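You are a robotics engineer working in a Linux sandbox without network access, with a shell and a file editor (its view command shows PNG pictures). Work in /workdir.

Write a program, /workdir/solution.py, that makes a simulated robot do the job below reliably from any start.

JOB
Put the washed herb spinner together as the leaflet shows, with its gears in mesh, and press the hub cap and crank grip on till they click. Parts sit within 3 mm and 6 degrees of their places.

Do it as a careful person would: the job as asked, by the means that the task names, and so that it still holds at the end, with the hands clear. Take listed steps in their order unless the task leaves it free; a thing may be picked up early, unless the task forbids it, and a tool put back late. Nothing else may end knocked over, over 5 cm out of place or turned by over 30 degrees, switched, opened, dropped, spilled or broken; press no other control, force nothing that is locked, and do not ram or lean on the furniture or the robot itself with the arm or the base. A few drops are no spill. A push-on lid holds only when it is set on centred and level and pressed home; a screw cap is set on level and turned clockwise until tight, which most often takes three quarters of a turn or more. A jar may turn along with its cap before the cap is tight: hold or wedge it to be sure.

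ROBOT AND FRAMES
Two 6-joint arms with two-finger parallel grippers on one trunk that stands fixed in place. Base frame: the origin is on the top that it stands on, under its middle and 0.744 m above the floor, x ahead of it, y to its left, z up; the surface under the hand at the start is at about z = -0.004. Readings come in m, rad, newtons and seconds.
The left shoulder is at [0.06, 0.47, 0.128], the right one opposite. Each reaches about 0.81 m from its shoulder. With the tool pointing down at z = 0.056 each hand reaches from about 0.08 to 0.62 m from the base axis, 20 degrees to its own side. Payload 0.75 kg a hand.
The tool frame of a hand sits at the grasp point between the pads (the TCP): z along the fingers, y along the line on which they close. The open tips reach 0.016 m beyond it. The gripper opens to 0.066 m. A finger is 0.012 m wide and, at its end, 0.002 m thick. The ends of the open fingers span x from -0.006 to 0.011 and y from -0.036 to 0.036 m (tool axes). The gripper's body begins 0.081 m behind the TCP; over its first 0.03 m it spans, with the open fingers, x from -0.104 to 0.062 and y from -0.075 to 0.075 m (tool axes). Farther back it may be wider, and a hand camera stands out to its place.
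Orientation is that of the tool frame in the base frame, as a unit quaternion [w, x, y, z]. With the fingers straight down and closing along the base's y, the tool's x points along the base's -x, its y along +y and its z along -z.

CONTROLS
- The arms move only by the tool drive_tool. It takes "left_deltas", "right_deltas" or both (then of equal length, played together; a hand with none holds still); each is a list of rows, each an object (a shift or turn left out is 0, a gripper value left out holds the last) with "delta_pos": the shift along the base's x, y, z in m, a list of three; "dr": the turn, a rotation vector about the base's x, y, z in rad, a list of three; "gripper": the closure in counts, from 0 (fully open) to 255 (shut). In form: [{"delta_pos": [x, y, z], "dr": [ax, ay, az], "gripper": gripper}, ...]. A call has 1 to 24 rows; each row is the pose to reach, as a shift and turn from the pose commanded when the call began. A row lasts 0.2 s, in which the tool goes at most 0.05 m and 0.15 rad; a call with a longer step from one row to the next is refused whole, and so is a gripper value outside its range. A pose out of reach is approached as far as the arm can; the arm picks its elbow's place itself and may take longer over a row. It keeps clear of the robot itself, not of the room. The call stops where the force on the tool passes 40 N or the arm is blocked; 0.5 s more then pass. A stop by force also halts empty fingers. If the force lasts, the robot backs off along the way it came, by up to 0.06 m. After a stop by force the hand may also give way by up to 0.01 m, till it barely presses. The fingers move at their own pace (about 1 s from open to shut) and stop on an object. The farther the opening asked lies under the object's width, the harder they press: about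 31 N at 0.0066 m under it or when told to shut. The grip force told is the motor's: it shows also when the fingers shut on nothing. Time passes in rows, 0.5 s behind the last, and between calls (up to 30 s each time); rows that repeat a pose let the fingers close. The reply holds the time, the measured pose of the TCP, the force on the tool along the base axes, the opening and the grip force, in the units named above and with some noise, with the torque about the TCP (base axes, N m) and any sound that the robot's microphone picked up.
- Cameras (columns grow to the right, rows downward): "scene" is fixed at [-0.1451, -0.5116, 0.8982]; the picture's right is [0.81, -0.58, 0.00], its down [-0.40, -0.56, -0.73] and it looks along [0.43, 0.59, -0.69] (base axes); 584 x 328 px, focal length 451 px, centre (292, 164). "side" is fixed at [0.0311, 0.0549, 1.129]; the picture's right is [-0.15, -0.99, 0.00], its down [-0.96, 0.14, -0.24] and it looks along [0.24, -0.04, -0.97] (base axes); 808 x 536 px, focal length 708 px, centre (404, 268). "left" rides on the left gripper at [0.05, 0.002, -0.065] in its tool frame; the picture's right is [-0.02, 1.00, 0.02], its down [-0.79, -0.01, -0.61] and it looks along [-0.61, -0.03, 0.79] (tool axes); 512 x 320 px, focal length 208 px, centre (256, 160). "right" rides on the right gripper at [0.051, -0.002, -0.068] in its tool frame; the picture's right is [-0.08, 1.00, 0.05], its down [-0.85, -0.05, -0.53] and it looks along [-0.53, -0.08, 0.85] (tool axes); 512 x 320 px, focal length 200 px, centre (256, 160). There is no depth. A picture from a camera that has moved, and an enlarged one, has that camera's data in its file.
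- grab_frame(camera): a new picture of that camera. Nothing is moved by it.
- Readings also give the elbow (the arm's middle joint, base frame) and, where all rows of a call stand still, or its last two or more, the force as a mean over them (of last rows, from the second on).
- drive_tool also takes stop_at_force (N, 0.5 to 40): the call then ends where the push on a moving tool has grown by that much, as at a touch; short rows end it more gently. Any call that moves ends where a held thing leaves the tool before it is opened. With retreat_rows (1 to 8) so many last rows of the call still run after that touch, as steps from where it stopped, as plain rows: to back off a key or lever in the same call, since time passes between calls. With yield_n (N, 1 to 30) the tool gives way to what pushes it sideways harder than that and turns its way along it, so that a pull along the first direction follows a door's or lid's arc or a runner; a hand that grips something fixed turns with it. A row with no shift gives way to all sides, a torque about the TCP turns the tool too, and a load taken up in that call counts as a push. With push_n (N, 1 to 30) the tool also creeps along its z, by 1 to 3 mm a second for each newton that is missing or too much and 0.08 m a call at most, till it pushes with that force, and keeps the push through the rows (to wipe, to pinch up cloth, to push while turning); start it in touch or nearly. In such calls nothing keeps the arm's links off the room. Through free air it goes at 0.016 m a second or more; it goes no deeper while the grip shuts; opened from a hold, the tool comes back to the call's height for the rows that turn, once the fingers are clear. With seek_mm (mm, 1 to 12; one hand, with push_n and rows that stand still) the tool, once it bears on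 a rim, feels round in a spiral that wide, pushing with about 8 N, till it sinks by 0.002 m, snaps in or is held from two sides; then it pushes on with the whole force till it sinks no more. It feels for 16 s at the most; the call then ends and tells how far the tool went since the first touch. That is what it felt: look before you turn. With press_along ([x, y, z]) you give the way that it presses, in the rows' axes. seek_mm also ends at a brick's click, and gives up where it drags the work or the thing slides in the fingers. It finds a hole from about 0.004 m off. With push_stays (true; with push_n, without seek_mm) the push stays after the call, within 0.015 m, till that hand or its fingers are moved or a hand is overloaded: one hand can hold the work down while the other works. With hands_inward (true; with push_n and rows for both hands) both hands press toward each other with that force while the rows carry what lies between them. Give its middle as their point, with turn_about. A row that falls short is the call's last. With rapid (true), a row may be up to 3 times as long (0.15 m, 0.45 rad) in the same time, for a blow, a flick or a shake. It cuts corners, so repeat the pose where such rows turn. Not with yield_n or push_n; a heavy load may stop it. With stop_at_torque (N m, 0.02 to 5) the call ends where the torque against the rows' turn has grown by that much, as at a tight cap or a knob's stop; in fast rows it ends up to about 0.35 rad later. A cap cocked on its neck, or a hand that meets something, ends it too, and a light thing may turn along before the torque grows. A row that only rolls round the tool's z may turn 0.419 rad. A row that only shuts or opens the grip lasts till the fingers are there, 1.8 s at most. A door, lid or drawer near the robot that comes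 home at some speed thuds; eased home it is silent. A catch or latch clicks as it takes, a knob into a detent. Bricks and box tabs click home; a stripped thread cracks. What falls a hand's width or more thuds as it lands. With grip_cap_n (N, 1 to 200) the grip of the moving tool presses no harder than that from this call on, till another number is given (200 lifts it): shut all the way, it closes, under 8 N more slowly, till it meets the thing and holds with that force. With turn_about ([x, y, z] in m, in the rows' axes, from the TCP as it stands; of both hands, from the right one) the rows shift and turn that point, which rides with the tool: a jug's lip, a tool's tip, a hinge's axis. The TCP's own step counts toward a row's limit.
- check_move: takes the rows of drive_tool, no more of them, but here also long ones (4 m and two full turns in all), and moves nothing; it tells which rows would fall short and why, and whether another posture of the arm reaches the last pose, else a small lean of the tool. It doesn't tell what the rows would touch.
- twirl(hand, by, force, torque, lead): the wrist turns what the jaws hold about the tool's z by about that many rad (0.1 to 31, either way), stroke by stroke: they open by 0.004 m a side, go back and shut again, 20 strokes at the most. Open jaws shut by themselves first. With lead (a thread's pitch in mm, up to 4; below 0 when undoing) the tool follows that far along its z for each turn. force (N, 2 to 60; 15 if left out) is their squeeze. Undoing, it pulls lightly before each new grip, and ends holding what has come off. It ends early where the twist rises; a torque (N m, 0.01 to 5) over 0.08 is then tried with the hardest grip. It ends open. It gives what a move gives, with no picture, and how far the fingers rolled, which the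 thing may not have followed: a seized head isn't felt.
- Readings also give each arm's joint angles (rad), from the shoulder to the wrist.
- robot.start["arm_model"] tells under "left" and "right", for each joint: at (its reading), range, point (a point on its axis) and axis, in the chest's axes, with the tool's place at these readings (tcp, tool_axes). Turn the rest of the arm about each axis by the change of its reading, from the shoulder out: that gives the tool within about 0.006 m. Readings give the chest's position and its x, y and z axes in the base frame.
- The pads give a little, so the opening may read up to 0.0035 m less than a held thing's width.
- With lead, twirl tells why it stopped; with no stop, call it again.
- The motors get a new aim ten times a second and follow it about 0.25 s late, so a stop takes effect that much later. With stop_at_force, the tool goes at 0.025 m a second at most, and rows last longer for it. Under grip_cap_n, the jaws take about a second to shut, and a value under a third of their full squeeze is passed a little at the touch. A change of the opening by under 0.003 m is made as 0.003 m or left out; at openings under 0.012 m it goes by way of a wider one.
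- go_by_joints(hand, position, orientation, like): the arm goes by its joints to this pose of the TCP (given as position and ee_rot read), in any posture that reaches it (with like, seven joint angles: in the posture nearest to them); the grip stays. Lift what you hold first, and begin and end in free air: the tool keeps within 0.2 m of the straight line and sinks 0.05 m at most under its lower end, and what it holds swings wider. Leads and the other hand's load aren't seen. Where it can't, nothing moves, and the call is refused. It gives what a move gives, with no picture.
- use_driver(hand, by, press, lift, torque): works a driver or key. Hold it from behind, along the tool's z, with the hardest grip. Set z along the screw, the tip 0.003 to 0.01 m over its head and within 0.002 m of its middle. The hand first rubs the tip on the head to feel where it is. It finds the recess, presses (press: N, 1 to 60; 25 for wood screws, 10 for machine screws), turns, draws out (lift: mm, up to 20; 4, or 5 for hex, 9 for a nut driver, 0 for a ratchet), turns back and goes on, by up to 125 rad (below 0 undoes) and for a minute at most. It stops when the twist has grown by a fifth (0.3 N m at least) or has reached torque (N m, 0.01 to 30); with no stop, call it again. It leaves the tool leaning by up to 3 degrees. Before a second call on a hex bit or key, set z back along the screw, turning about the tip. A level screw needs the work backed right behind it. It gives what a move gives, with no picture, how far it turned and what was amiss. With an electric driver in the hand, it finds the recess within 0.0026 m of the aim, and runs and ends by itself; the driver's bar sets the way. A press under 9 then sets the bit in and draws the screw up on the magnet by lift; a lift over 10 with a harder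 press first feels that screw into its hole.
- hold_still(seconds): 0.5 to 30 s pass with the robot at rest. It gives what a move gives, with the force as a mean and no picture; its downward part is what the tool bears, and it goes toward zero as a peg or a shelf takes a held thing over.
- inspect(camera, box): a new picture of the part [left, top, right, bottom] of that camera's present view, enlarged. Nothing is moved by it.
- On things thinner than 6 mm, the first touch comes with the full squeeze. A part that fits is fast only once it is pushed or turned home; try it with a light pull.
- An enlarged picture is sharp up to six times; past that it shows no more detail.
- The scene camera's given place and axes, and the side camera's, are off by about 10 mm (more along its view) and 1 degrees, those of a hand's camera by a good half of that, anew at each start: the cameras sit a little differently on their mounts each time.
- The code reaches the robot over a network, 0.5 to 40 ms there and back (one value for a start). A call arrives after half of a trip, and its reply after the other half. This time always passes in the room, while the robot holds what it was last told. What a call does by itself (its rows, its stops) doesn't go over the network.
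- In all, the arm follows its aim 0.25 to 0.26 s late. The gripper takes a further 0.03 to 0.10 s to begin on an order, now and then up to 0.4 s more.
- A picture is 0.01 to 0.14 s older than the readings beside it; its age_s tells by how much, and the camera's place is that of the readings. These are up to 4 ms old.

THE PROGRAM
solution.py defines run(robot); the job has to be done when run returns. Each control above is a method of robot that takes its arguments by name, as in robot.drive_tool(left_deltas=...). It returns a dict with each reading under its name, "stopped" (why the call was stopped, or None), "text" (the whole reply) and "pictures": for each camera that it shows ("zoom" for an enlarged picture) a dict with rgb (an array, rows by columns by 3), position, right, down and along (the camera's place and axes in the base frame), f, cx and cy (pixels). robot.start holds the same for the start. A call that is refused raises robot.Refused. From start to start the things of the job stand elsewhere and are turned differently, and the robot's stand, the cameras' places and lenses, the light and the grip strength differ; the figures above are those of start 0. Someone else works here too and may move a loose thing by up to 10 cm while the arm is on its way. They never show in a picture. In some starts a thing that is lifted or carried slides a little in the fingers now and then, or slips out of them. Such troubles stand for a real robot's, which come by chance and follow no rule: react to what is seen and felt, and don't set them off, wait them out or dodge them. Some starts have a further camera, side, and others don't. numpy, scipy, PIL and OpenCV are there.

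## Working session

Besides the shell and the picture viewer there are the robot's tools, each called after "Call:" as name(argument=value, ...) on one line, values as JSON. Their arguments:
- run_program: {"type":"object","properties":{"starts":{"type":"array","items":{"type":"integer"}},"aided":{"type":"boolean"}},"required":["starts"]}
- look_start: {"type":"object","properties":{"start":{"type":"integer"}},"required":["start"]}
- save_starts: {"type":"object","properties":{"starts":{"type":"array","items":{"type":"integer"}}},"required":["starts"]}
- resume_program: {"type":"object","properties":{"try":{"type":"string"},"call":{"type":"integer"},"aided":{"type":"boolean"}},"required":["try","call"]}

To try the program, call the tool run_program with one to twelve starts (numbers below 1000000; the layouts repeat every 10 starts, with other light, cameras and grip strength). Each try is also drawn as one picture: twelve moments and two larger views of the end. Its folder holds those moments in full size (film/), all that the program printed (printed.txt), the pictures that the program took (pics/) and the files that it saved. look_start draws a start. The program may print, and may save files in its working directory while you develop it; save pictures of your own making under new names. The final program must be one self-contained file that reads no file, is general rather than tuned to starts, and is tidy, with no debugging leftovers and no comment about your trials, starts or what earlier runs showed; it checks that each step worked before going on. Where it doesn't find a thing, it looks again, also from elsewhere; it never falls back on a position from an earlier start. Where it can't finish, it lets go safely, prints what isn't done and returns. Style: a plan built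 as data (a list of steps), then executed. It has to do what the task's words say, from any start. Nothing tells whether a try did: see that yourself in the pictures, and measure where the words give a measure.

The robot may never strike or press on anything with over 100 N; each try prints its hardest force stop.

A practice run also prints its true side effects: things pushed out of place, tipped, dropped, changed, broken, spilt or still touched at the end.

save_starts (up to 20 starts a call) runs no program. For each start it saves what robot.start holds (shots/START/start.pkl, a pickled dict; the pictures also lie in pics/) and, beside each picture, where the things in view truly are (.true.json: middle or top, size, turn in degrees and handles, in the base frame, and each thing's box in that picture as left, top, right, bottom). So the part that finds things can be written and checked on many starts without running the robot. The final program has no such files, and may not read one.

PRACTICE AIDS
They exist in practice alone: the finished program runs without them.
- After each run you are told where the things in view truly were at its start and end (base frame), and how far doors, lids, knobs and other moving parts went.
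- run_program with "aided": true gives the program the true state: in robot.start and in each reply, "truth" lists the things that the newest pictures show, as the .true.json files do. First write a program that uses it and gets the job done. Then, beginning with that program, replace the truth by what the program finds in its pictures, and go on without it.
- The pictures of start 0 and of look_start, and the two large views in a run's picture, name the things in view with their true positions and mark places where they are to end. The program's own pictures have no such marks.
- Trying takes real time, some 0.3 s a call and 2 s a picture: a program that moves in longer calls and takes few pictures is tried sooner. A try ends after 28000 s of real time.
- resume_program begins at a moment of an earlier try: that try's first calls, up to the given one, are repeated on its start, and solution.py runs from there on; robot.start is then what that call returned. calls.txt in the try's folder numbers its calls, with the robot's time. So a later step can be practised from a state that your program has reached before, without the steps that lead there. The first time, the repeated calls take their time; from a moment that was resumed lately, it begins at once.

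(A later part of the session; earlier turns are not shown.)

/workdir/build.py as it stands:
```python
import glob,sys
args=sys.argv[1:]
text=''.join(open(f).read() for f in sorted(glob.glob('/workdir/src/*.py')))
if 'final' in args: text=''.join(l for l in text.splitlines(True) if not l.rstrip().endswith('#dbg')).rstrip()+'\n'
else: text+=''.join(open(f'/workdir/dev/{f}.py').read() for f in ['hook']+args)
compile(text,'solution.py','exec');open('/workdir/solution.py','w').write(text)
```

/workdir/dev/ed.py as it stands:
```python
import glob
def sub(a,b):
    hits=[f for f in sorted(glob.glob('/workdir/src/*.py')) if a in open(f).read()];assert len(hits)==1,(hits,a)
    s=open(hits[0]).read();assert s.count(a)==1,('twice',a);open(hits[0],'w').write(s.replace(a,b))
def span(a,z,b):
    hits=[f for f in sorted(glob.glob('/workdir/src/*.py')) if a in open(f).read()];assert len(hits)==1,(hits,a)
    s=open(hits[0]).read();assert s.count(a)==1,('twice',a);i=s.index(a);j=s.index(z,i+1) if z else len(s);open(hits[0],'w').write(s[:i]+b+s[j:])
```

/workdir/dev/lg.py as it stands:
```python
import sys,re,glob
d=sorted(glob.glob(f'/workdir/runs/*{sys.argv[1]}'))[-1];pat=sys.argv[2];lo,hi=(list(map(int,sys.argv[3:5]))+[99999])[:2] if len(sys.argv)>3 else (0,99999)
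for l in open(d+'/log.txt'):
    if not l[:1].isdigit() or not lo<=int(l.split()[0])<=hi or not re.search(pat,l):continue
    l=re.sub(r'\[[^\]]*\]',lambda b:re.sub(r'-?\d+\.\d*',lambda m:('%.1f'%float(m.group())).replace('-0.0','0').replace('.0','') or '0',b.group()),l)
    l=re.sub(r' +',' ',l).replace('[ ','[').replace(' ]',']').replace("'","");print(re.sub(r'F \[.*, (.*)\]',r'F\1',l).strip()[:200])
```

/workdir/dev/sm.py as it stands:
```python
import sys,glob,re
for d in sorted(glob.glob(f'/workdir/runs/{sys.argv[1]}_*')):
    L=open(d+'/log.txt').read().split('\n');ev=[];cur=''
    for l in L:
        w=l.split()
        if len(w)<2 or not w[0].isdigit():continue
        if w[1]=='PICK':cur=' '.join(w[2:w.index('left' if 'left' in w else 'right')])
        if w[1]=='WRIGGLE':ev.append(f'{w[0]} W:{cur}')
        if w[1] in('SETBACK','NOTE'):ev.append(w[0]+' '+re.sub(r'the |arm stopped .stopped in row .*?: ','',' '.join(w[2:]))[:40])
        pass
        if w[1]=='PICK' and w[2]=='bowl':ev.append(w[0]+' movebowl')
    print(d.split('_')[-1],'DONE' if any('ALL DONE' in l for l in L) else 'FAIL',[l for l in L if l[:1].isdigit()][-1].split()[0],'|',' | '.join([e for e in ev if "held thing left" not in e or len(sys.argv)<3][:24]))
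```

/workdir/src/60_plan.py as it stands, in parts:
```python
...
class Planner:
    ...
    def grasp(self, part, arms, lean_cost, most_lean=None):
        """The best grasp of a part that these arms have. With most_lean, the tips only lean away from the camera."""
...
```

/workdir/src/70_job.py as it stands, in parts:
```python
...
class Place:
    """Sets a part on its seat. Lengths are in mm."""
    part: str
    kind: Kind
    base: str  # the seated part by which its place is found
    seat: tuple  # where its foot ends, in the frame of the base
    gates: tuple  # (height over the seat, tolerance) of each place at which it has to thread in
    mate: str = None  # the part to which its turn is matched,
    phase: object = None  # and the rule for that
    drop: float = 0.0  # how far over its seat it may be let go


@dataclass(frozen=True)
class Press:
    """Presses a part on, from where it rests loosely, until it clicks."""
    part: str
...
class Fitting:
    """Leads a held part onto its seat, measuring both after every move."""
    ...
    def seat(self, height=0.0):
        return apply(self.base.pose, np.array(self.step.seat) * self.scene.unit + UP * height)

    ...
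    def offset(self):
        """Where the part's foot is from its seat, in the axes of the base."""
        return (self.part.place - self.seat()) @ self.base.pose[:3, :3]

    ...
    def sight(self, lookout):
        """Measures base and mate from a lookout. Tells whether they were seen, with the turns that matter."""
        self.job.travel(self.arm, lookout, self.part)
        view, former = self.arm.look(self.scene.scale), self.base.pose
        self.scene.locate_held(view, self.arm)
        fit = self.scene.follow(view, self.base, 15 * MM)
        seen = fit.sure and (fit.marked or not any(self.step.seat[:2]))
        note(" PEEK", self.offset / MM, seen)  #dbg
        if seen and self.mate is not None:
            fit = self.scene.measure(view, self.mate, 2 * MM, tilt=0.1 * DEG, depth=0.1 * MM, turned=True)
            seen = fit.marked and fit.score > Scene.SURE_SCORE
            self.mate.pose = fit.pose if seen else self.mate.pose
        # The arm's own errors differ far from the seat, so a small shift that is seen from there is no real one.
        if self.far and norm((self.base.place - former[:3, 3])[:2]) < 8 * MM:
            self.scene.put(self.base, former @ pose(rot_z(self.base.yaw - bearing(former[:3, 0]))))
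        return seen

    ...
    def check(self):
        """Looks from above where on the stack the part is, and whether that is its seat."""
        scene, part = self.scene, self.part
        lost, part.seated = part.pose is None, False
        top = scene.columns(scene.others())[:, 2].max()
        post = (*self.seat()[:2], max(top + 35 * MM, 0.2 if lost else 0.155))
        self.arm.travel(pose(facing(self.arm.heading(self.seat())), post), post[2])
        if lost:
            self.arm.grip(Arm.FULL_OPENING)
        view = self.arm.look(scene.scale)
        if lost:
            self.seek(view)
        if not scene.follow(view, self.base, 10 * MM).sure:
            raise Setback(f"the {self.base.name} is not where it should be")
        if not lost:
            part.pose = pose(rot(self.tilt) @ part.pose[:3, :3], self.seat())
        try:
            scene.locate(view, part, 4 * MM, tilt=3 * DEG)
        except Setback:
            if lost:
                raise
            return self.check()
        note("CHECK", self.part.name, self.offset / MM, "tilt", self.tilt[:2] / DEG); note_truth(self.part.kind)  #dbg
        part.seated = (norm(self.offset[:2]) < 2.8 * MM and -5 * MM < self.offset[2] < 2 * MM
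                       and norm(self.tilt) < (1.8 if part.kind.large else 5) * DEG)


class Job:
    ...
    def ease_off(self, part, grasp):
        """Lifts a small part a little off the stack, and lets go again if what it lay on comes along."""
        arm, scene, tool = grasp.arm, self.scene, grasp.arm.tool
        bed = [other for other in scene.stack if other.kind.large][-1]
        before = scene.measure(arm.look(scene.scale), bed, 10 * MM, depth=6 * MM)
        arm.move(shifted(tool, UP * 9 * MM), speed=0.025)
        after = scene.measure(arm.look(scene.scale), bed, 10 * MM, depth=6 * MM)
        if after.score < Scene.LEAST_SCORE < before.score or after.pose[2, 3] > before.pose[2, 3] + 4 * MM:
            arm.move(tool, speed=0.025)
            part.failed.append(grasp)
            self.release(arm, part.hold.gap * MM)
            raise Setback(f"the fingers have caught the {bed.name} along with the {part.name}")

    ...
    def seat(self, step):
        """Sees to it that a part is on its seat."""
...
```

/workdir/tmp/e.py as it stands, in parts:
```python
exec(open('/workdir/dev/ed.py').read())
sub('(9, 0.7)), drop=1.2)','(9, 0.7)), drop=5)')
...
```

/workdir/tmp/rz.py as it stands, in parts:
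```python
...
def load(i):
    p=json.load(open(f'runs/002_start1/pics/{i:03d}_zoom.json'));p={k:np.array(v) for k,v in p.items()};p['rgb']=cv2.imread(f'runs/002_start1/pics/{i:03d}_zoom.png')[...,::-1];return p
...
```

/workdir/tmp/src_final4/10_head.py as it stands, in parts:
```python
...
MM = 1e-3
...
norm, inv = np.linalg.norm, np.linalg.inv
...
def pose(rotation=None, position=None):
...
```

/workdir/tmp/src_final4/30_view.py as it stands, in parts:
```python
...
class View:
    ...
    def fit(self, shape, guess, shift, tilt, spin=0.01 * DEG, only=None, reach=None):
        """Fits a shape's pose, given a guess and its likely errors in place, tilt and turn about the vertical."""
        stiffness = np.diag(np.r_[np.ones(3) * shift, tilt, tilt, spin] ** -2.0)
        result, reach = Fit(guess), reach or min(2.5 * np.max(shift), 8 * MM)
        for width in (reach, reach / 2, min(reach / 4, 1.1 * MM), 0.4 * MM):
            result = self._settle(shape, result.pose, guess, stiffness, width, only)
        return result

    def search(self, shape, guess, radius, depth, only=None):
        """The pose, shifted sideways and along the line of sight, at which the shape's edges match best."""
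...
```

```bash
cd /workdir && python dev/lg.py 068_start146 'CHECK|SETBACK|PICK|SET DOWN|TEXT|   grip|WRIGGLE|DONE' | head -60; python dev/lg.py 068_start146 'see lid' 115 175
```

```text
79 CHECK pinion [-0.3 -0.3 0.2] tilt [-0.2 0.1]
92 CHECK idler 1 [-23.2 -27.7 17.3] tilt [-22.8 -178.5]
92 PICK idler 1 left -45.0 40.0 1 24.0 [418.9 197.6 95]
109 grip 30.5 31.13
118 SETBACK the fingers have caught the lid along with the idler 1
134 CHECK pinion [0.3 0.3 0.1] tilt [0.1 0]
134 PICK idler 1 left -15.0 -30.0 1 27.18 [417 198.9 96]
157 grip 30.2 31.13
167 SET DOWN idler 1 [350.4 379.8 21.4] 0.0
191 PICK idler 1 left 25.05 0.0 1 19.8 [387.7 377.8 13.3]
206 grip 30.2 31.13
211 SET DOWN idler 1 [312.9 416.7 18] -15.0
230 PICK idler 1 left 346.18 15.0 1 10.57 [307.5 418.4 10.2]
250 grip 30.2 31.13
255 SET DOWN idler 1 [310.2 417.5 12.1] -15.0
273 PICK idler 1 left -15.0 0.0 1 0.02 [301.9 420.6 -6]
290 grip 12.2 13.41
339 CHECK idler 1 [-0.2 0.1 0.1] tilt [0.3 0]
343 CHECK idler 2 [-0.2 -0.3 0] tilt [0 0.2]
343 PICK idler 3 left 0.0 0.0 1 3.95 [271.8 177.7 -5.3]
360 grip 12.2 13.41
411 CHECK idler 3 [-0.3 -0.3 0] tilt [0.1 0]
415 CHECK pinion [-0.2 -0.2 0.3] tilt [0 -0.2]
419 CHECK idler 1 [-0.2 0.3 0] tilt [0.1 0]
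423 CHECK idler 2 [-0.3 -0.3 0] tilt [0 0.1]
427 CHECK idler 3 [-0.3 -0.3 -0.1] tilt [0.2 0.1]
427 PICK crank wheel left 15.0 0.0 1 2.63 [281.5 12.4 -5.4]
441 grip 8.1 9.58
490 CHECK crank wheel [-0.2 0 -0.1] tilt [0.1 -0.1]
490 PICK hub cap left -45.0 15.0 1 0.27 [275.8 268.8 -5.6]
510 grip 20.0 21.07
515 SET DOWN hub cap [238.2 281.7 12.6] -45.0
527 PICK hub cap left -90.0 0.0 1 0.2 [243.6 276.9 -5.8]
544 grip 19.7 21.07
592 CHECK hub cap [0.1 0.4 0.3] tilt [0 0.1]
608 TEXT None heard: snap
613 PICK crank grip left 90.0 0.0 1 2.07 [390.5 538.8 -5.1]
628 grip 18.9 20.11
673 CHECK crank grip [-0.2 -2.9 0.3] tilt [-0.1 0.2]
673 SETBACK the crank grip is not seated
689 CHECK crank grip [-0.2 -2.9 0.3] tilt [-0.1 0.2]
689 PICK crank grip left 0.0 0.0 1 2.29 [371 196.9 104.1]
706 grip 18.9 20.11
763 CHECK crank grip [-0.1 -0.7 0] tilt [0 0.3]
773 TEXT None heard: snap
782 PICK hub cap left 15.0 0.0 1 1.41 [398.6 217.3 101]
796 grip 20.0 21.07
829 ALL DONE
133 see lid 0.7 558 {pins: 0.44} d [1.4 2.6 -0.8 0.1 0 1.5] z 65.42 tilt [0 0] yaw 38.4
161 see lid 0.71 340 {pins: 0.47} d [3.1 -4.1 0.6 -0.3 0.3 2.2] z 66.02 tilt [0.3 0.3] yaw 40.6
164 see lid 0.71 345 {pins: 0.45} d [2.5 -3.4 1.3 -0.3 0.2 1.8] z 66.72 tilt [0.2 0.3] yaw 40.2
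```

```bash
cd /workdir && python - <<'EOF'
import pickle,numpy as np,glob,re
f=open('runs/068_start146/views.pkl','rb')
last=None
while True:
    try:d=pickle.load(f)
    except EOFError:break
    if 'truth' in d:
        if 110<=d['n']<=119: x=[(t['centre'],t.get('tilt')) for t in d['truth'] if 'lid' in t['name']]
        elif 635<=d['n']<=675: x=[(t['name'],t['centre'] if d['n']>668 else '',t['yaw']) for t in d['truth'] if 'wheel' in t['name'] or d['n']>668 and 'grip' in t['name']]
        else: continue
        if x!=last: print(d['n'],x)
        last=x
v=[]
for g in sorted(glob.glob('runs/0[3-6]*/log.txt')):
    for l in open(g):
        m=re.search(r'CHECK crank grip \[(.*?)\]',l)
        if m: v.append([float(x) for x in m.group(1).split()])
v=np.array(v);print(len(v),np.sort(np.abs(v[:,1]))[-14:],np.sort(np.abs(v[:,0]))[-6:])
EOF
```

```text
110 [([0.396, 0.22, 0.078], 0)]
113 [([0.394, 0.22, 0.082], 4)]
115 [([0.394, 0.219, 0.078], 0)]
635 [('crank wheel', '', -138.0)]
659 [('crank wheel', '', -141.0)]
667 [('crank wheel', '', -142.0)]
669 [('crank wheel', [0.394, 0.218, 0.097], -142.0), ('crank grip', [0.367, 0.197, 0.116], -54.0)]
47 [1.05 1.05 1.17 1.19 1.19 1.33 1.49 1.6  1.97 2.07 2.07 2.26 2.9  2.9 ] [0.35 0.37 0.4  0.4  0.43 0.63]
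```

```bash
cd /workdir && python - <<'EOF'
exec(open('dev/ed.py').read())
sub("before.pose[2, 3] + 4 * MM:","before.pose[2, 3] + 2.5 * MM:")
sub('''        part.seated = (norm(self.offset[:2]) < 2.8 * MM and -5''','''        play = 6 * MM if self.step.on_pin else 2.8 * MM  # a base can turn unseen while its pins are covered
        part.seated = (norm(self.offset[:2]) < play and -5''')
sub("(fit.marked or not any(self.step.seat[:2]))","(fit.marked or not self.step.on_pin)")
sub('''    drop: float = 0.0  # how far over its seat it may be let go
''','''    drop: float = 0.0  # how far over its seat it may be let go

    @property
    def on_pin(self):
        return any(self.seat[:2])
''')
EOF
python build.py
```

```text
(no output)
```

Call:
run_program(starts=[156,157,158,159,160,161,162,163,164,165])

```text
start 156: the program ran to its end; ended at 718 s after 1046 calls; force stops 0; side effects: none; picture: runs/069_start156/film.png
truly, at the start (base frame, m): spinner bowl middle [0.395, 0.217, 0.033], turned -121.0 degrees; spinner basket middle [0.486, 0.408, 0.024], turned -106.0 degrees; drive plate middle [0.283, 0.409, 0.02], turned -60.0 degrees; spinner lid middle [0.467, -0.039, 0.007], turned -98.0 degrees; pinion gear middle [0.32, -0.101, 0.003], turned -63.0 degrees; idler gear middle [0.384, -0.114, 0.003], turned -85.0 degrees; idler gear middle [0.269, 0.179, 0.003], turned -81.0 degrees; idler gear middle [0.206, 0.142, 0.003], turned -75.0 degrees; crank wheel middle [0.282, 0.014, 0.015], turned -74.0 degrees; hub cap middle [0.272, 0.27, 0.001], turned 118.0 degrees; crank grip middle [0.385, 0.543, 0.007], turned 80.0 degrees; filter base middle [0.403, -0.508, 0.018], turned -73.0 degrees; resin cartridge middle [0.343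, -0.325, 0.04], turned -124.0 degrees; sediment cartridge middle [0.504, -0.342, 0.04], turned -136.0 degrees; filter housing middle [0.474, -0.271, 0.057], turned 91.0 degrees; seal ring middle [0.233, -0.424, 0.01], turned -90.0 degrees
truly, at the end (base frame, m): spinner bowl middle [0.395, 0.218, 0.033], turned -122.0 degrees; spinner basket middle [0.396, 0.219, 0.032], turned 174.0 degrees; drive plate middle [0.396, 0.219, 0.082], turned -154.0 degrees; spinner lid middle [0.396, 0.219, 0.078], turned -87.0 degrees; pinion gear middle [0.396, 0.219, 0.085], turned -91.0 degrees; idler gear middle [0.418, 0.233, 0.085], turned 180.0 degrees; idler gear middle [0.397, 0.193, 0.085], turned -60.0 degrees; idler gear middle [0.373, 0.231, 0.085], turned 11.0 degrees; crank wheel middle [0.396, 0.219, 0.097], turned -112.0 degrees; hub cap middle [0.396, 0.219, 0.107], turned 99.0 degrees; crank grip middle [0.383, 0.187, 0.115], turned -25.0 degrees; seal ring middle [0.233, -0.424, 0.01], turned -90.0 degrees; purple lolly stick middle [0.28, 0.632, 0.042], turned -71.0 degrees; seal ring middle [0.233, -0.521, 0.01], turned -90.0 degrees; resin cartridge middle [0.343, -0.325, 0.04], turned -124.0 degrees; carbon cartridge middle [0.245, -0.316, 0.04], turned -88.0 degrees

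start 157: the program ran to its end; ended at 645 s after 902 calls; force stops 0; side effects: none; picture: runs/069_start157/film.png
truly, at the start (base frame, m): spinner bowl middle [0.382, 0.192, 0.036], turned -80.0 degrees; spinner basket middle [0.239, 0.383, 0.026], turned -87.0 degrees; drive plate middle [0.495, 0.407, 0.022], turned -88.0 degrees; spinner lid middle [0.472, 0.044, 0.008], turned -88.0 degrees; pinion gear middle [0.248, 0.141, 0.003], turned -71.0 degrees; idler gear middle [0.294, 0.513, 0.003], turned -101.0 degrees; idler gear middle [0.342, -0.112, 0.003], turned -91.0 degrees; idler gear middle [0.184, 0.207, 0.003], turned -105.0 degrees; crank wheel middle [0.312, 0.018, 0.016], turned -105.0 degrees; hub cap middle [0.182, -0.022, 0.001], turned 118.0 degrees; crank grip middle [0.204, 0.277, 0.008], turned 57.0 degrees; resin cartridge middle [0.335, -0.353, 0.04], turned -115.0 degrees; filter base middle [0.443, -0.534, 0.017], turned -115.0 degrees; sediment cartridge middle [0.448, -0.334, 0.04], turned -108.0 degrees; filter housing middle [0.416, -0.257, 0.055], turned 113.0 degrees; seal ring middle [0.231, -0.489, 0.009], turned -83.0 degrees
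truly, at the end (base frame, m): spinner bowl middle [0.382, 0.191, 0.036], turned -80.0 degrees; spinner basket middle [0.381, 0.192, 0.035], turned -113.0 degrees; drive plate middle [0.381, 0.193, 0.089], turned 162.0 degrees; spinner lid middle [0.381, 0.192, 0.084], turned 150.0 degrees; pinion gear middle [0.382, 0.192, 0.091], turned 163.0 degrees; idler gear middle [0.381, 0.164, 0.091], turned -74.0 degrees; idler gear middle [0.405, 0.206, 0.091], turned -173.0 degrees; idler gear middle [0.357, 0.206, 0.091], turned -28.0 degrees; crank wheel middle [0.381, 0.192, 0.105], turned -110.0 degrees; hub cap middle [0.381, 0.193, 0.115], turned -7.0 degrees; crank grip middle [0.368, 0.158, 0.124], turned 79.0 degrees; resin cartridge middle [0.335, -0.353, 0.04], turned -115.0 degrees; seal ring middle [0.231, -0.489, 0.009], turned -83.0 degrees; seal rest middle [0.231, -0.489, 0.0], turned -83.0 degrees; seal ring middle [0.22, -0.398, 0.009], turned -83.0 degrees; carbon cartridge middle [0.265, -0.314, 0.04], turned -87.0 degrees

start 158: the program ran to its end; ended at 777 s after 1094 calls; force stops 0; side effects: none; picture: runs/069_start158/film.png
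truly, at the start (base frame, m): spinner bowl middle [0.396, 0.136, 0.038], turned -78.0 degrees; spinner basket middle [0.299, 0.34, 0.028], turned -100.0 degrees; drive plate middle [0.486, 0.364, 0.024], turned -76.0 degrees; spinner lid middle [0.449, -0.062, 0.01], turned -78.0 degrees; pinion gear middle [0.254, 0.116, 0.005], turned -113.0 degrees; idler gear middle [0.196, 0.15, 0.005], turned -93.0 degrees; idler gear middle [0.266, 0.163, 0.005], turned -96.0 degrees; idler gear middle [0.373, 0.448, 0.005], turned -74.0 degrees; crank wheel middle [0.266, -0.055, 0.018], turned -93.0 degrees; hub cap middle [0.282, -0.143, 0.003], turned 83.0 degrees; crank grip middle [0.309, -0.205, 0.01], turned 56.0 degrees; filter housing middle [0.356, -0.247, 0.058], turned 40.0 degrees; filter housing middle [0.26, -0.287, 0.058], turned 116.0 degrees; filter housing middle [0.451, -0.306, 0.058], turned 102.0 degrees; orange lolly stick middle [0.35, 0.604, 0.044], turned -89.0 degrees; green lolly stick middle [0.425, 0.606, 0.044], turned -89.0 degrees
truly, at the end (base frame, m): spinner bowl middle [0.397, 0.137, 0.038], turned -78.0 degrees; spinner basket middle [0.397, 0.137, 0.037], turned -143.0 degrees; drive plate middle [0.397, 0.138, 0.09], turned 178.0 degrees; spinner lid middle [0.397, 0.138, 0.085], turned -47.0 degrees; pinion gear middle [0.397, 0.138, 0.093], turned 176.0 degrees; idler gear middle [0.417, 0.117, 0.093], turned -11.0 degrees; idler gear middle [0.406, 0.164, 0.093], turned -60.0 degrees; idler gear middle [0.37, 0.132, 0.093], turned -59.0 degrees; crank wheel middle [0.397, 0.137, 0.106], turned -120.0 degrees; hub cap middle [0.397, 0.138, 0.116], turned 13.0 degrees; crank grip middle [0.379, 0.106, 0.125], turned -85.0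 degrees; carbon cartridge middle [0.265, -0.386, 0.042], turned -111.0 degrees; purple lolly stick middle [0.275, 0.602, 0.044], turned -89.0 degrees; orange lolly stick middle [0.35, 0.604, 0.044], turned -89.0 degrees; resin cartridge middle [0.359, -0.371, 0.042], turned -108.0 degrees; filter housing middle [0.26, -0.287, 0.058], turned 116.0 degrees

start 159: the program ran to its end; ended at 1242 s after 1626 calls; force stops 0; side effects: none; picture: runs/069_start159/film.png
truly, at the start (base frame, m): spinner bowl middle [0.38, 0.207, 0.034], turned -101.0 degrees; spinner basket middle [0.279, 0.39, 0.025], turned -108.0 degrees; drive plate middle [0.471, 0.399, 0.021], turned -90.0 degrees; spinner lid middle [0.458, 0.006, 0.008], turned -87.0 degrees; pinion gear middle [0.253, 0.084, 0.004], turned -62.0 degrees; idler gear middle [0.409, -0.142, 0.004], turned -124.0 degrees; idler gear middle [0.226, 0.155, 0.004], turned -93.0 degrees; idler gear middle [0.306, 0.505, 0.004], turned -68.0 degrees; crank wheel middle [0.305, -0.021, 0.016], turned -60.0 degrees; hub cap middle [0.162, 0.23, 0.002], turned 72.0 degrees; crank grip middle [0.332, -0.162, 0.009], turned 95.0 degrees; filter housing middle [0.249, -0.27, 0.061], turned 99.0 degrees; filter housing middle [0.397, -0.255, 0.061], turned 96.0 degrees; filter housing middle [0.501, -0.243, 0.061], turned 52.0 degrees; resin cartridge middle [0.321, -0.318, 0.041], turned -72.0 degrees; carbon cartridge middle [0.296, -0.388, 0.041], turned -45.0 degrees
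truly, at the end (base frame, m): spinner bowl middle [0.38, 0.209, 0.034], turned -101.0 degrees; spinner basket middle [0.38, 0.209, 0.033], turned -168.0 degrees; drive plate middle [0.381, 0.21, 0.083], turned -172.0 degrees; spinner lid middle [0.38, 0.209, 0.078], turned 43.0 degrees; pinion gear middle [0.38, 0.21, 0.085], turned -172.0 degrees; idler gear middle [0.356, 0.217, 0.085], turned -24.0 degrees; idler gear middle [0.399, 0.227, 0.085], turned -50.0 degrees; crank wheel middle [0.381, 0.21, 0.097], turned 36.0 degrees; hub cap middle [0.381, 0.21, 0.106], turned 5.0 degrees; crank grip middle [0.408, 0.229, 0.115], turned -34.0 degrees; carbon cartridge middle [0.296, -0.388, 0.041], turned -45.0 degrees; seal ring middle [0.199, -0.464, 0.01], turned -84.0 degrees; purple lolly stick middle [0.3, 0.651, 0.043], turned -104.0 degrees; orange lolly stick middle [0.372, 0.632, 0.043], turned -104.0 degrees; resin cartridge middle [0.321, -0.318, 0.041], turned -72.0 degrees; seal ring middle [0.21, -0.559, 0.01], turned -84.0 degrees

start 160: the program ran to its end; ended at 671 s after 951 calls; force stops 0; side effects: none; picture: runs/069_start160/film.png
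truly, at the start (base frame, m): spinner bowl middle [0.38, 0.183, 0.036], turned -63.0 degrees; spinner basket middle [0.268, 0.36, 0.026], turned -121.0 degrees; drive plate middle [0.453, 0.37, 0.023], turned -97.0 degrees; spinner lid middle [0.459, -0.045, 0.009], turned -102.0 degrees; pinion gear middle [0.518, 0.448, 0.005], turned -72.0 degrees; idler gear middle [0.269, -0.138, 0.005], turned -94.0 degrees; idler gear middle [0.26, 0.169, 0.005], turned -111.0 degrees; idler gear middle [0.256, 0.121, 0.005], turned -63.0 degrees; crank wheel middle [0.322, -0.016, 0.017], turned -99.0 degrees; hub cap middle [0.225, 0.013, 0.003], turned 87.0 degrees; crank grip middle [0.173, 0.218, 0.009], turned 78.0 degrees; sediment cartridge middle [0.452, -0.395, 0.042], turned -106.0 degrees; resin cartridge middle [0.34, -0.371, 0.042], turned -116.0 degrees; filter base middle [0.369, -0.571, 0.019], turned -107.0 degrees; filter housing middle [0.486, -0.293, 0.056], turned 103.0 degrees; seal ring middle [0.226, -0.458, 0.012], turned -92.0 degrees
truly, at the end (base frame, m): spinner bowl middle [0.379, 0.181, 0.036], turned -62.0 degrees; spinner basket middle [0.379, 0.182, 0.035], turned -147.0 degrees; drive plate middle [0.378, 0.183, 0.086], turned 152.0 degrees; spinner lid middle [0.378, 0.182, 0.081], turned -90.0 degrees; pinion gear middle [0.378, 0.183, 0.088], turned 152.0 degrees; idler gear middle [0.356, 0.196, 0.088], turned 4.0 degrees; idler gear middle [0.378, 0.156, 0.088], turned -93.0 degrees; idler gear middle [0.401, 0.195, 0.088], turned -68.0 degrees; crank wheel middle [0.378, 0.182, 0.1], turned -90.0 degrees; hub cap middle [0.378, 0.183, 0.11], turned 38.0 degrees; crank grip middle [0.378, 0.148, 0.119], turned 115.0 degrees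; resin cartridge middle [0.34, -0.371, 0.042], turned -116.0 degrees; carbon cartridge middle [0.209, -0.366, 0.042], turned -140.0 degrees; purple lolly stick middle [0.29, 0.614, 0.044], turned -92.0 degrees; seal ring middle [0.226, -0.458, 0.012], turned -92.0 degrees; orange lolly stick middle [0.365, 0.612, 0.044], turned -92.0 degrees

start 161: the program ran to its end; ended at 726 s after 1045 calls; force stops 0; side effects: none; picture: runs/069_start161/film.png
truly, at the start (base frame, m): spinner bowl middle [0.424, 0.183, 0.036], turned -88.0 degrees; spinner basket middle [0.486, 0.329, 0.026], turned -93.0 degrees; drive plate middle [0.259, 0.361, 0.023], turned -89.0 degrees; spinner lid middle [0.442, -0.026, 0.009], turned -67.0 degrees; pinion gear middle [0.239, 0.217, 0.005], turned -39.0 degrees; idler gear middle [0.301, 0.171, 0.005], turned -76.0 degrees; idler gear middle [0.378, -0.138, 0.005], turned -70.0 degrees; idler gear middle [0.328, -0.107, 0.005], turned -89.0 degrees; crank wheel middle [0.292, 0.002, 0.017], turned -125.0 degrees; hub cap middle [0.2, 0.08, 0.003], turned 124.0 degrees; crank grip middle [0.421, 0.446, 0.009], turned 71.0 degrees; filter housing middle [0.347, -0.214, 0.059], turned 82.0 degrees; filter housing middle [0.22, -0.261, 0.059], turned 47.0 degrees; filter housing middle [0.476, -0.217, 0.059], turned 61.0 degrees; carbon cartridge middle [0.285, -0.332, 0.042], turned -43.0 degrees; resin cartridge middle [0.375, -0.335, 0.042], turned -136.0 degrees
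truly, at the end (base frame, m): spinner bowl middle [0.425, 0.184, 0.036], turned -87.0 degrees; spinner basket middle [0.424, 0.184, 0.035], turned -163.0 degrees; drive plate middle [0.424, 0.183, 0.086], turned -158.0 degrees; spinner lid middle [0.424, 0.183, 0.081], turned -24.0 degrees; pinion gear middle [0.424, 0.183, 0.089], turned -95.0 degrees; idler gear middle [0.448, 0.173, 0.089], turned -61.0 degrees; idler gear middle [0.421, 0.21, 0.089], turned 11.0 degrees; crank wheel middle [0.423, 0.183, 0.101], turned -122.0 degrees; hub cap middle [0.424, 0.183, 0.111], turned 100.0 degrees; crank grip middle [0.404, 0.153, 0.12], turned -50.0 degrees; seal ring middle [0.233, -0.462, 0.011], turned -109.0 degrees; carbon cartridge middle [0.285, -0.332, 0.042], turned -43.0 degrees; purple lolly stick middle [0.233, 0.628, 0.044], turned -87.0 degrees; orange lolly stick middle [0.308, 0.632, 0.044], turned -87.0 degrees; seal ring middle [0.204, -0.547, 0.011], turned -109.0 degrees; resin cartridge middle [0.375, -0.335, 0.042], turned -136.0 degrees

start 162: the program ran to its end; ended at 853 s after 1187 calls; force stops 0; side effects: none; picture: runs/069_start162/film.png
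truly, at the start (base frame, m): spinner bowl middle [0.449, 0.158, 0.039], turned -63.0 degrees; spinner basket middle [0.477, 0.378, 0.029], turned -102.0 degrees; drive plate middle [0.315, 0.378, 0.026], turned -80.0 degrees; spinner lid middle [0.483, -0.02, 0.012], turned -83.0 degrees; pinion gear middle [0.245, 0.233, 0.008], turned -87.0 degrees; idler gear middle [0.308, 0.491, 0.008], turned -116.0 degrees; idler gear middle [0.318, 0.15, 0.008], turned -108.0 degrees; idler gear middle [0.304, 0.071, 0.008], turned -82.0 degrees; crank wheel middle [0.289, -0.04, 0.02], turned -61.0 degrees; hub cap middle [0.424, -0.161, 0.006], turned 73.0 degrees; crank grip middle [0.294, -0.113, 0.013], turned 60.0 degrees; filter housing middle [0.366, -0.208, 0.06], turned 66.0 degrees; filter housing middle [0.293, -0.251, 0.06], turned 112.0 degrees; filter housing middle [0.515, -0.241, 0.06], turned 31.0 degrees; resin cartridge middle [0.352, -0.331, 0.045], turned -121.0 degrees; carbon cartridge middle [0.294, -0.372, 0.045], turned -99.0 degrees
truly, at the end (base frame, m): spinner bowl middle [0.451, 0.156, 0.039], turned -65.0 degrees; spinner basket middle [0.451, 0.156, 0.038], turned -141.0 degrees; drive plate middle [0.451, 0.156, 0.089], turned -51.0 degrees; spinner lid middle [0.451, 0.156, 0.084], turned -159.0 degrees; pinion gear middle [0.451, 0.156, 0.092], turned 64.0 degrees; idler gear middle [0.472, 0.14, 0.092], turned 27.0 degrees; idler gear middle [0.427, 0.146, 0.092], turned -169.0 degrees; idler gear middle [0.454, 0.182, 0.092], turned -94.0 degrees; crank wheel middle [0.451, 0.157, 0.104], turned 88.0 degrees; hub cap middle [0.451, 0.156, 0.113], turned 5.0 degrees; crank grip middle [0.452, 0.192, 0.122], turned 93.0 degrees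; carbon cartridge middle [0.294, -0.372, 0.045], turned -99.0 degrees; purple lolly stick middle [0.254, 0.627, 0.047], turned -82.0 degrees; seal ring middle [0.196, -0.455, 0.015], turned -71.0 degrees; seal ring middle [0.227, -0.542, 0.015], turned -71.0 degrees; orange lolly stick middle [0.328, 0.637, 0.047], turned -82.0 degrees

start 163: the program ran to its end; ended at 666 s after 959 calls; force stops 0; side effects: none; picture: runs/069_start163/film.png
truly, at the start (base frame, m): spinner bowl middle [0.367, 0.237, 0.038], turned -86.0 degrees; spinner basket middle [0.438, 0.434, 0.029], turned -74.0 degrees; drive plate middle [0.286, 0.413, 0.026], turned -70.0 degrees; spinner lid middle [0.455, 0.041, 0.012], turned -91.0 degrees; pinion gear middle [0.365, -0.064, 0.008], turned -120.0 degrees; idler gear middle [0.206, 0.243, 0.008], turned -44.0 degrees; idler gear middle [0.261, 0.194, 0.008], turned -91.0 degrees; idler gear middle [0.348, 0.533, 0.008], turned -116.0 degrees; crank wheel middle [0.318, 0.027, 0.02], turned -77.0 degrees; hub cap middle [0.218, -0.023, 0.006], turned 99.0 degrees; crank grip middle [0.214, 0.147, 0.013], turned 138.0 degrees; seal ring middle [0.301, -0.459, 0.015], turned -90.0 degrees; carbon cartridge middle [0.345, -0.331, 0.045], turned -83.0 degrees; filter base middle [0.483, -0.537, 0.022], turned -107.0 degrees; seal rest middle [0.3, -0.558, 0.006], turned -90.0 degrees; resin cartridge middle [0.418, -0.291, 0.045], turned -66.0 degrees
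truly, at the end (base frame, m): spinner bowl middle [0.367, 0.237, 0.038], turned -86.0 degrees; spinner basket middle [0.367, 0.237, 0.038], turned -174.0 degrees; drive plate middle [0.366, 0.238, 0.088], turned -160.0 degrees; spinner lid middle [0.367, 0.237, 0.083], turned -150.0 degrees; pinion gear middle [0.366, 0.237, 0.09], turned 20.0 degrees; idler gear middle [0.344, 0.224, 0.09], turned 50.0 degrees; idler gear middle [0.367, 0.263, 0.09], turned -72.0 degrees; idler gear middle [0.389, 0.224, 0.09], turned -95.0 degrees; crank wheel middle [0.366, 0.237, 0.103], turned -97.0 degrees; hub cap middle [0.366, 0.238, 0.112], turned -12.0 degrees; crank grip middle [0.362, 0.203, 0.121], turned 173.0 degrees; seal ring middle [0.301, -0.459, 0.015], turned -90.0 degrees; purple lolly stick middle [0.27, 0.632, 0.047], turned -70.0 degrees; seal ring middle [0.3, -0.558, 0.015], turned -90.0 degrees; carbon cartridge middle [0.345, -0.331, 0.045], turned -83.0 degrees; seal rest middle [0.3, -0.558, 0.006], turned -90.0 degrees

start 164: the program ran to its end; ended at 774 s after 1110 calls; force stops 0; side effects: none; picture: runs/069_start164/film.png
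truly, at the start (base frame, m): spinner bowl middle [0.408, 0.157, 0.033], turned -84.0 degrees; spinner basket middle [0.246, 0.369, 0.023], turned -121.0 degrees; drive plate middle [0.455, 0.406, 0.02], turned -80.0 degrees; spinner lid middle [0.468, -0.068, 0.007], turned -103.0 degrees; pinion gear middle [0.237, 0.5, 0.003], turned -98.0 degrees; idler gear middle [0.262, 0.233, 0.003], turned -93.0 degrees; idler gear middle [0.225, 0.157, 0.003], turned -84.0 degrees; idler gear middle [0.327, -0.175, 0.003], turned -127.0 degrees; crank wheel middle [0.282, -0.045, 0.015], turned -83.0 degrees; hub cap middle [0.256, 0.041, 0.001], turned 112.0 degrees; crank grip middle [0.358, -0.103, 0.007], turned 102.0 degrees; sediment cartridge middle [0.485, -0.409, 0.04], turned -105.0 degrees; filter housing middle [0.343, -0.33, 0.051], turned 102.0 degrees; filter base middle [0.405, -0.563, 0.016], turned -113.0 degrees; resin cartridge middle [0.284, -0.381, 0.04], turned -107.0 degrees; seal ring middle [0.237, -0.504, 0.009], turned -108.0 degrees
truly, at the end (base frame, m): spinner bowl middle [0.408, 0.155, 0.033], turned -85.0 degrees; spinner basket middle [0.408, 0.155, 0.032], turned -166.0 degrees; drive plate middle [0.409, 0.155, 0.081], turned 171.0 degrees; spinner lid middle [0.409, 0.155, 0.077], turned -100.0 degrees; pinion gear middle [0.409, 0.155, 0.084], turned 173.0 degrees; idler gear middle [0.404, 0.13, 0.084], turned 16.0 degrees; idler gear middle [0.39, 0.172, 0.084], turned -32.0 degrees; idler gear middle [0.433, 0.164, 0.084], turned 112.0 degrees; crank wheel middle [0.408, 0.155, 0.096], turned -110.0 degrees; hub cap middle [0.409, 0.155, 0.105], turned 49.0 degrees; crank grip middle [0.397, 0.123, 0.114], turned 122.0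 degrees; resin cartridge middle [0.284, -0.381, 0.04], turned -107.0 degrees; purple lolly stick middle [0.278, 0.612, 0.042], turned -91.0 degrees; carbon cartridge middle [0.217, -0.375, 0.04], turned -78.0 degrees; filter housing middle [0.343, -0.33, 0.051], turned 102.0 degrees; orange lolly stick middle [0.353, 0.611, 0.042], turned -91.0 degrees

start 165: the program ran to its end; ended at 721 s after 1069 calls; force stops 0; side effects: none; picture: runs/069_start165/film.png
truly, at the start (base frame, m): spinner bowl middle [0.389, 0.118, 0.032], turned -100.0 degrees; spinner basket middle [0.529, 0.311, 0.022], turned -99.0 degrees; drive plate middle [0.358, 0.325, 0.019], turned -75.0 degrees; spinner lid middle [0.477, -0.039, 0.005], turned -74.0 degrees; pinion gear middle [0.49, 0.4, 0.001], turned -95.0 degrees; idler gear middle [0.322, -0.096, 0.001], turned -98.0 degrees; idler gear middle [0.24, 0.145, 0.001], turned -96.0 degrees; idler gear middle [0.226, 0.078, 0.001], turned -133.0 degrees; crank wheel middle [0.25, -0.042, 0.013], turned -92.0 degrees; hub cap middle [0.234, 0.248, -0.002], turned 80.0 degrees; crank grip middle [0.158, -0.138, 0.005], turned 112.0 degrees; filter housing middle [0.375, -0.254, 0.053], turned 45.0 degrees; filter housing middle [0.188, -0.309, 0.053], turned 40.0 degrees; purple lolly stick middle [0.368, 0.594, 0.04], turned -97.0 degrees; orange lolly stick middle [0.443, 0.585, 0.04], turned -97.0 degrees; green lolly stick middle [0.517, 0.577, 0.04], turned -97.0 degrees
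truly, at the end (base frame, m): spinner bowl middle [0.388, 0.117, 0.032], turned -100.0 degrees; spinner basket middle [0.388, 0.117, 0.031], turned 175.0 degrees; drive plate middle [0.388, 0.117, 0.082], turned -164.0 degrees; spinner lid middle [0.388, 0.117, 0.077], turned -73.0 degrees; pinion gear middle [0.388, 0.117, 0.084], turned 77.0 degrees; idler gear middle [0.406, 0.136, 0.084], turned 120.0 degrees; idler gear middle [0.397, 0.092, 0.084], turned -1.0 degrees; idler gear middle [0.363, 0.123, 0.084], turned -48.0 degrees; crank wheel middle [0.388, 0.117, 0.097], turned -132.0 degrees; hub cap middle [0.388, 0.117, 0.106], turned -3.0 degrees; crank grip middle [0.364, 0.091, 0.115], turned -179.0 degrees; carbon cartridge middle [0.272, -0.392, 0.038], turned -42.0 degrees; resin cartridge middle [0.352, -0.379, 0.038], turned -83.0 degrees; purple lolly stick middle [0.368, 0.594, 0.04], turned -97.0 degrees; seal ring middle [0.213, -0.482, 0.007], turned -107.0 degrees; filter housing middle [0.188, -0.309, 0.053], turned 40.0 degrees
```

```bash
cd /workdir && python dev/sm.py 069; python - <<'EOF'
import glob,re,numpy as np
np.set_printoptions(precision=2,suppress=True)
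v={}
for g in sorted(glob.glob('/workdir/runs/069*/log.txt')):
    for l in open(g):
        m=re.search(r'CHECK (\w+).*? \[(.*?)\] tilt \[(.*?)\]',l)
        if m: v.setdefault(m.group(1),[]).append([float(x) for x in (m.group(2)+' '+m.group(3)).split()])
for k,a in v.items(): print(k,len(a),np.abs(a).max(0))
EOF
```

```text
start156 DONE 1046 | 753 W:crank wheel
start157 DONE 902 | 729 W:hub cap
start158 DONE 1094 | 302 lid is not seated | 889 W:hub cap
start159 DONE 1626 | 401 W:pinion | 429 seat of pinion can't be made out | 499 seat of pinion can't be made out | 567 seat of pinion can't be made out | 637 seat of pinion can't be made out | 704 seat of pinion can't be made out | 705 UNDO pinion | 738 drive plate is not where it should be | 753 drive plate is not where it should be | 768 drive plate is not where it should be | 783 drive plate is not where it should be | 798 drive plate is not where it should be | 799 UNDO lid | 1523 W:crank grip
start160 DONE 951 | 854 W:crank grip
start161 DONE 1045 | 371 W:pinion
start162 DONE 1187 | 111 left held thing left tool; commanded pos | 335 lid is not seated | 576 W:idler 1 | 959 W:hub cap
start163 DONE 959 | 
start164 DONE 1110 | 324 lid is not seated | 582 W:idler 1 | 750 W:idler 3 | 1007 W:crank grip
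start165 DONE 1069 | 967 W:crank grip
basket 10 [0.63 0.7  0.25 0.15 0.16]
drive 12 [1.43 2.5  2.61 2.27 0.48]
lid 17 [1.56 0.52 4.68 2.6  3.1 ]
pinion 50 [0.99 1.09 0.48 0.74 0.58]
idler 90 [0.7  0.66 0.56 0.31 0.43]
crank 20 [0.7  1.63 0.71 0.51 0.44]
hub 10 [0.73 0.9  0.41 0.16 0.22]
```

```bash
cd /workdir && python build.py final && cp solution.py tmp/final_v5.py && cp -r src tmp/src_final5; python dev/lg.py 069_start159 'CHECK|SETBACK|PICK|WRIG' 150 1000 | cut -c1-110| head -40; python dev/lg.py 069_start159 'ERR|PEEK|see lid|see drive|LOOK' 384 430 | cut -c1-150
```

```text
177 CHECK basket [0.5 0.3 0.2] tilt [0 0.1]
177 PICK drive plate left -15.0 0.0 1 0.02 [472 399.4 -5.3]
245 CHECK drive plate [1 0.1 0.4] tilt [0.1 0.1]
245 PICK lid left -75.0 15.0 -1 0.93 [459.1 3.3 -5.6]
320 CHECK lid [0.3 0.5 -0.5] tilt [0 0]
320 PICK pinion left -60.0 0.0 1 0.02 [254.1 79.3 -7.2]
401 WRIGGLE
429 SETBACK the seat of the pinion cant be made out
459 PICK pinion left 15.0 0.0 1 0.2 [282.6 339.5 -4.6]
499 SETBACK the seat of the pinion cant be made out
530 PICK pinion left -15.0 0.0 1 0.01 [383.3 379.7 -5.2]
567 SETBACK the seat of the pinion cant be made out
597 PICK pinion left -15.0 0.0 1 0.01 [379.2 380.4 -5.6]
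637 SETBACK the seat of the pinion cant be made out
667 PICK pinion left -15.0 0.0 1 0.01 [380.8 380.4 -5.3]
704 SETBACK the seat of the pinion cant be made out
705 SETBACK UNDO pinion
738 SETBACK the drive plate is not where it should be
753 SETBACK the drive plate is not where it should be
768 SETBACK the drive plate is not where it should be
783 SETBACK the drive plate is not where it should be
798 SETBACK the drive plate is not where it should be
799 SETBACK UNDO lid
810 PICK lid left -45.0 0.0 -1 0.01 [380.6 206.3 64]
849 CHECK drive plate [0.4 2.5 2.6] tilt [-2.3 0.5]
849 PICK drive plate left -45.0 0.0 1 0.15 [379 208.6 58.9]
910 CHECK drive plate [0 0.9 0.3] tilt [0.2 0.3]
910 PICK lid left -75.0 0.0 1 0.04 [161.8 58.2 -3.7]
981 CHECK lid [0.3 -0.5 0.1] tilt [-0.1 -0.2]
981 PICK pinion left -15.0 0.0 1 0.02 [382.4 381.2 -5.3]
384 see lid 0.63 535 {pins: 0.5} d [-1.2 2.8 -0.6 0 0 7.8] z 64.28 tilt [-0.1 -0.1] yaw 74.4
384 ERR pinion [-0.2 0.7 20.1] tilt [-5.7 -2.8] turn 8.83 up 0.94
388 see lid 0.64 557 {pins: 0.47} d [0.8 -0.1 0.8 -0.1 -0.1 -0.1] z 65.12 tilt [-0.1 0] yaw 74.3
388 ERR pinion [-1.1 -1.8 21.9] tilt [0.1 0.2] turn -0.22 up 2.42
392 see lid 0.62 548 {pins: 0.5} d [-0.4 -0.3 0.2 -0.1 0.1 0] z 65.28 tilt [-0.1 0.1] yaw 74.3
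392 ERR pinion [-0.2 0.8 17.9] tilt [-0.6 -0.5] turn 0.02 up -0.41
396 see lid 0.64 537 {pins: 0.29} d [0.4 0.2 0 0.1 -0.1 0] z 65.32 tilt [-0.2 -0.1] yaw 74.3
396 ERR pinion [-0.3 0.1 18] tilt [-0.6 -0.4] turn -0.03 up 0.07
400 see lid 0.63 543 {pins: 0.48} d [-0.6 -0.5 -0.4 -0.1 0.2 -0.1] z 64.88 tilt [-0.1 0.1] yaw 74.2
400 ERR pinion [-0.2 -0.4 16.8] tilt [-0.7 -0.5] turn -0.1 up 5.4
406 see lid 0.63 517 {pins: 0.49} d [0.6 0.6 0 0 0 0.2] z 64.92 tilt [0 0] yaw 74.4
406 ERR pinion [-0.2 -0.1 10.6] tilt [-1.2 -1.3] turn 0.32 up -0.78
410 see lid 0.64 517 {pins: 0.45} d [-0.4 -0.4 0.4 -0.1 0 -0.2] z 65.33 tilt [0 0.1] yaw 74.3
410 ERR pinion [-0.1 -0.8 8.2] tilt [-1.5 -1.3] turn 0.11 up 4.99
411 LOOKOUTS [(25, 926), (25, 926), (25, 925)]
415 see lid 0.65 501 {pins: 0.49} d [0.5 1 -0.6 0.1 0 0.3] z 64.78 tilt [0 -0.1] yaw 74.6
415 PEEK [18.1 -19.4 55] True
416 see drive plate 0.34 131 {shaft: 0.35, hex: 0.44} d [0.4 0.1 0.2 0.2 -0.2 -5] z 57.09 tilt [-0.3 -0.2] yaw -52.6
417 see drive plate 0.35 131 {shaft: 0.36, hex: 0.45} d [0.4 0.2 0.3 0.2 -0.2 -5] z 57.22 tilt [-0.3 -0.2] yaw -52.6
421 see lid 0.69 565 {pins: 0.42} d [0 -0.5 0.7 -0.1 -0.1 0.1] z 65.48 tilt [-0.1 0] yaw 74.6
421 PEEK [-25.8 8.4 53.8] True
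422 see drive plate 0.26 131 {shaft: 0.26, hex: 0.31} d [0.7 0.3 -0.1 0.1 0 -4.4] z 57.58 tilt [-0.2 0] yaw -51.9
423 see drive plate 0.3 130 {shaft: 0.29, hex: 0.16} d [0.9 -1 0.3 0.3 0 -13.8] z 57.91 tilt [-0.3 -0.2] yaw -61.3
427 see lid 0.63 542 {pins: 0.38} d [0.5 0.2 0.2 0 -0.1 -0.1] z 65.68 tilt [-0.2 0] yaw 74.6
427 PEEK [-17.8 17.5 53.3] True
428 see drive plate 0.31 131 {shaft: 0.32, hex: 0.2} d [1.1 -1.2 0.1 0.3 -0.1 -26] z 57.91 tilt [-0.3 -0.1] yaw -73.5
429 see drive plate 0.3 131 {shaft: 0.32, hex: 0.2} d [1.1 -1.3 0 0.3 -0.1 -25.9] z 57.85 tilt [-0.3 -0.1] yaw -73.5
```

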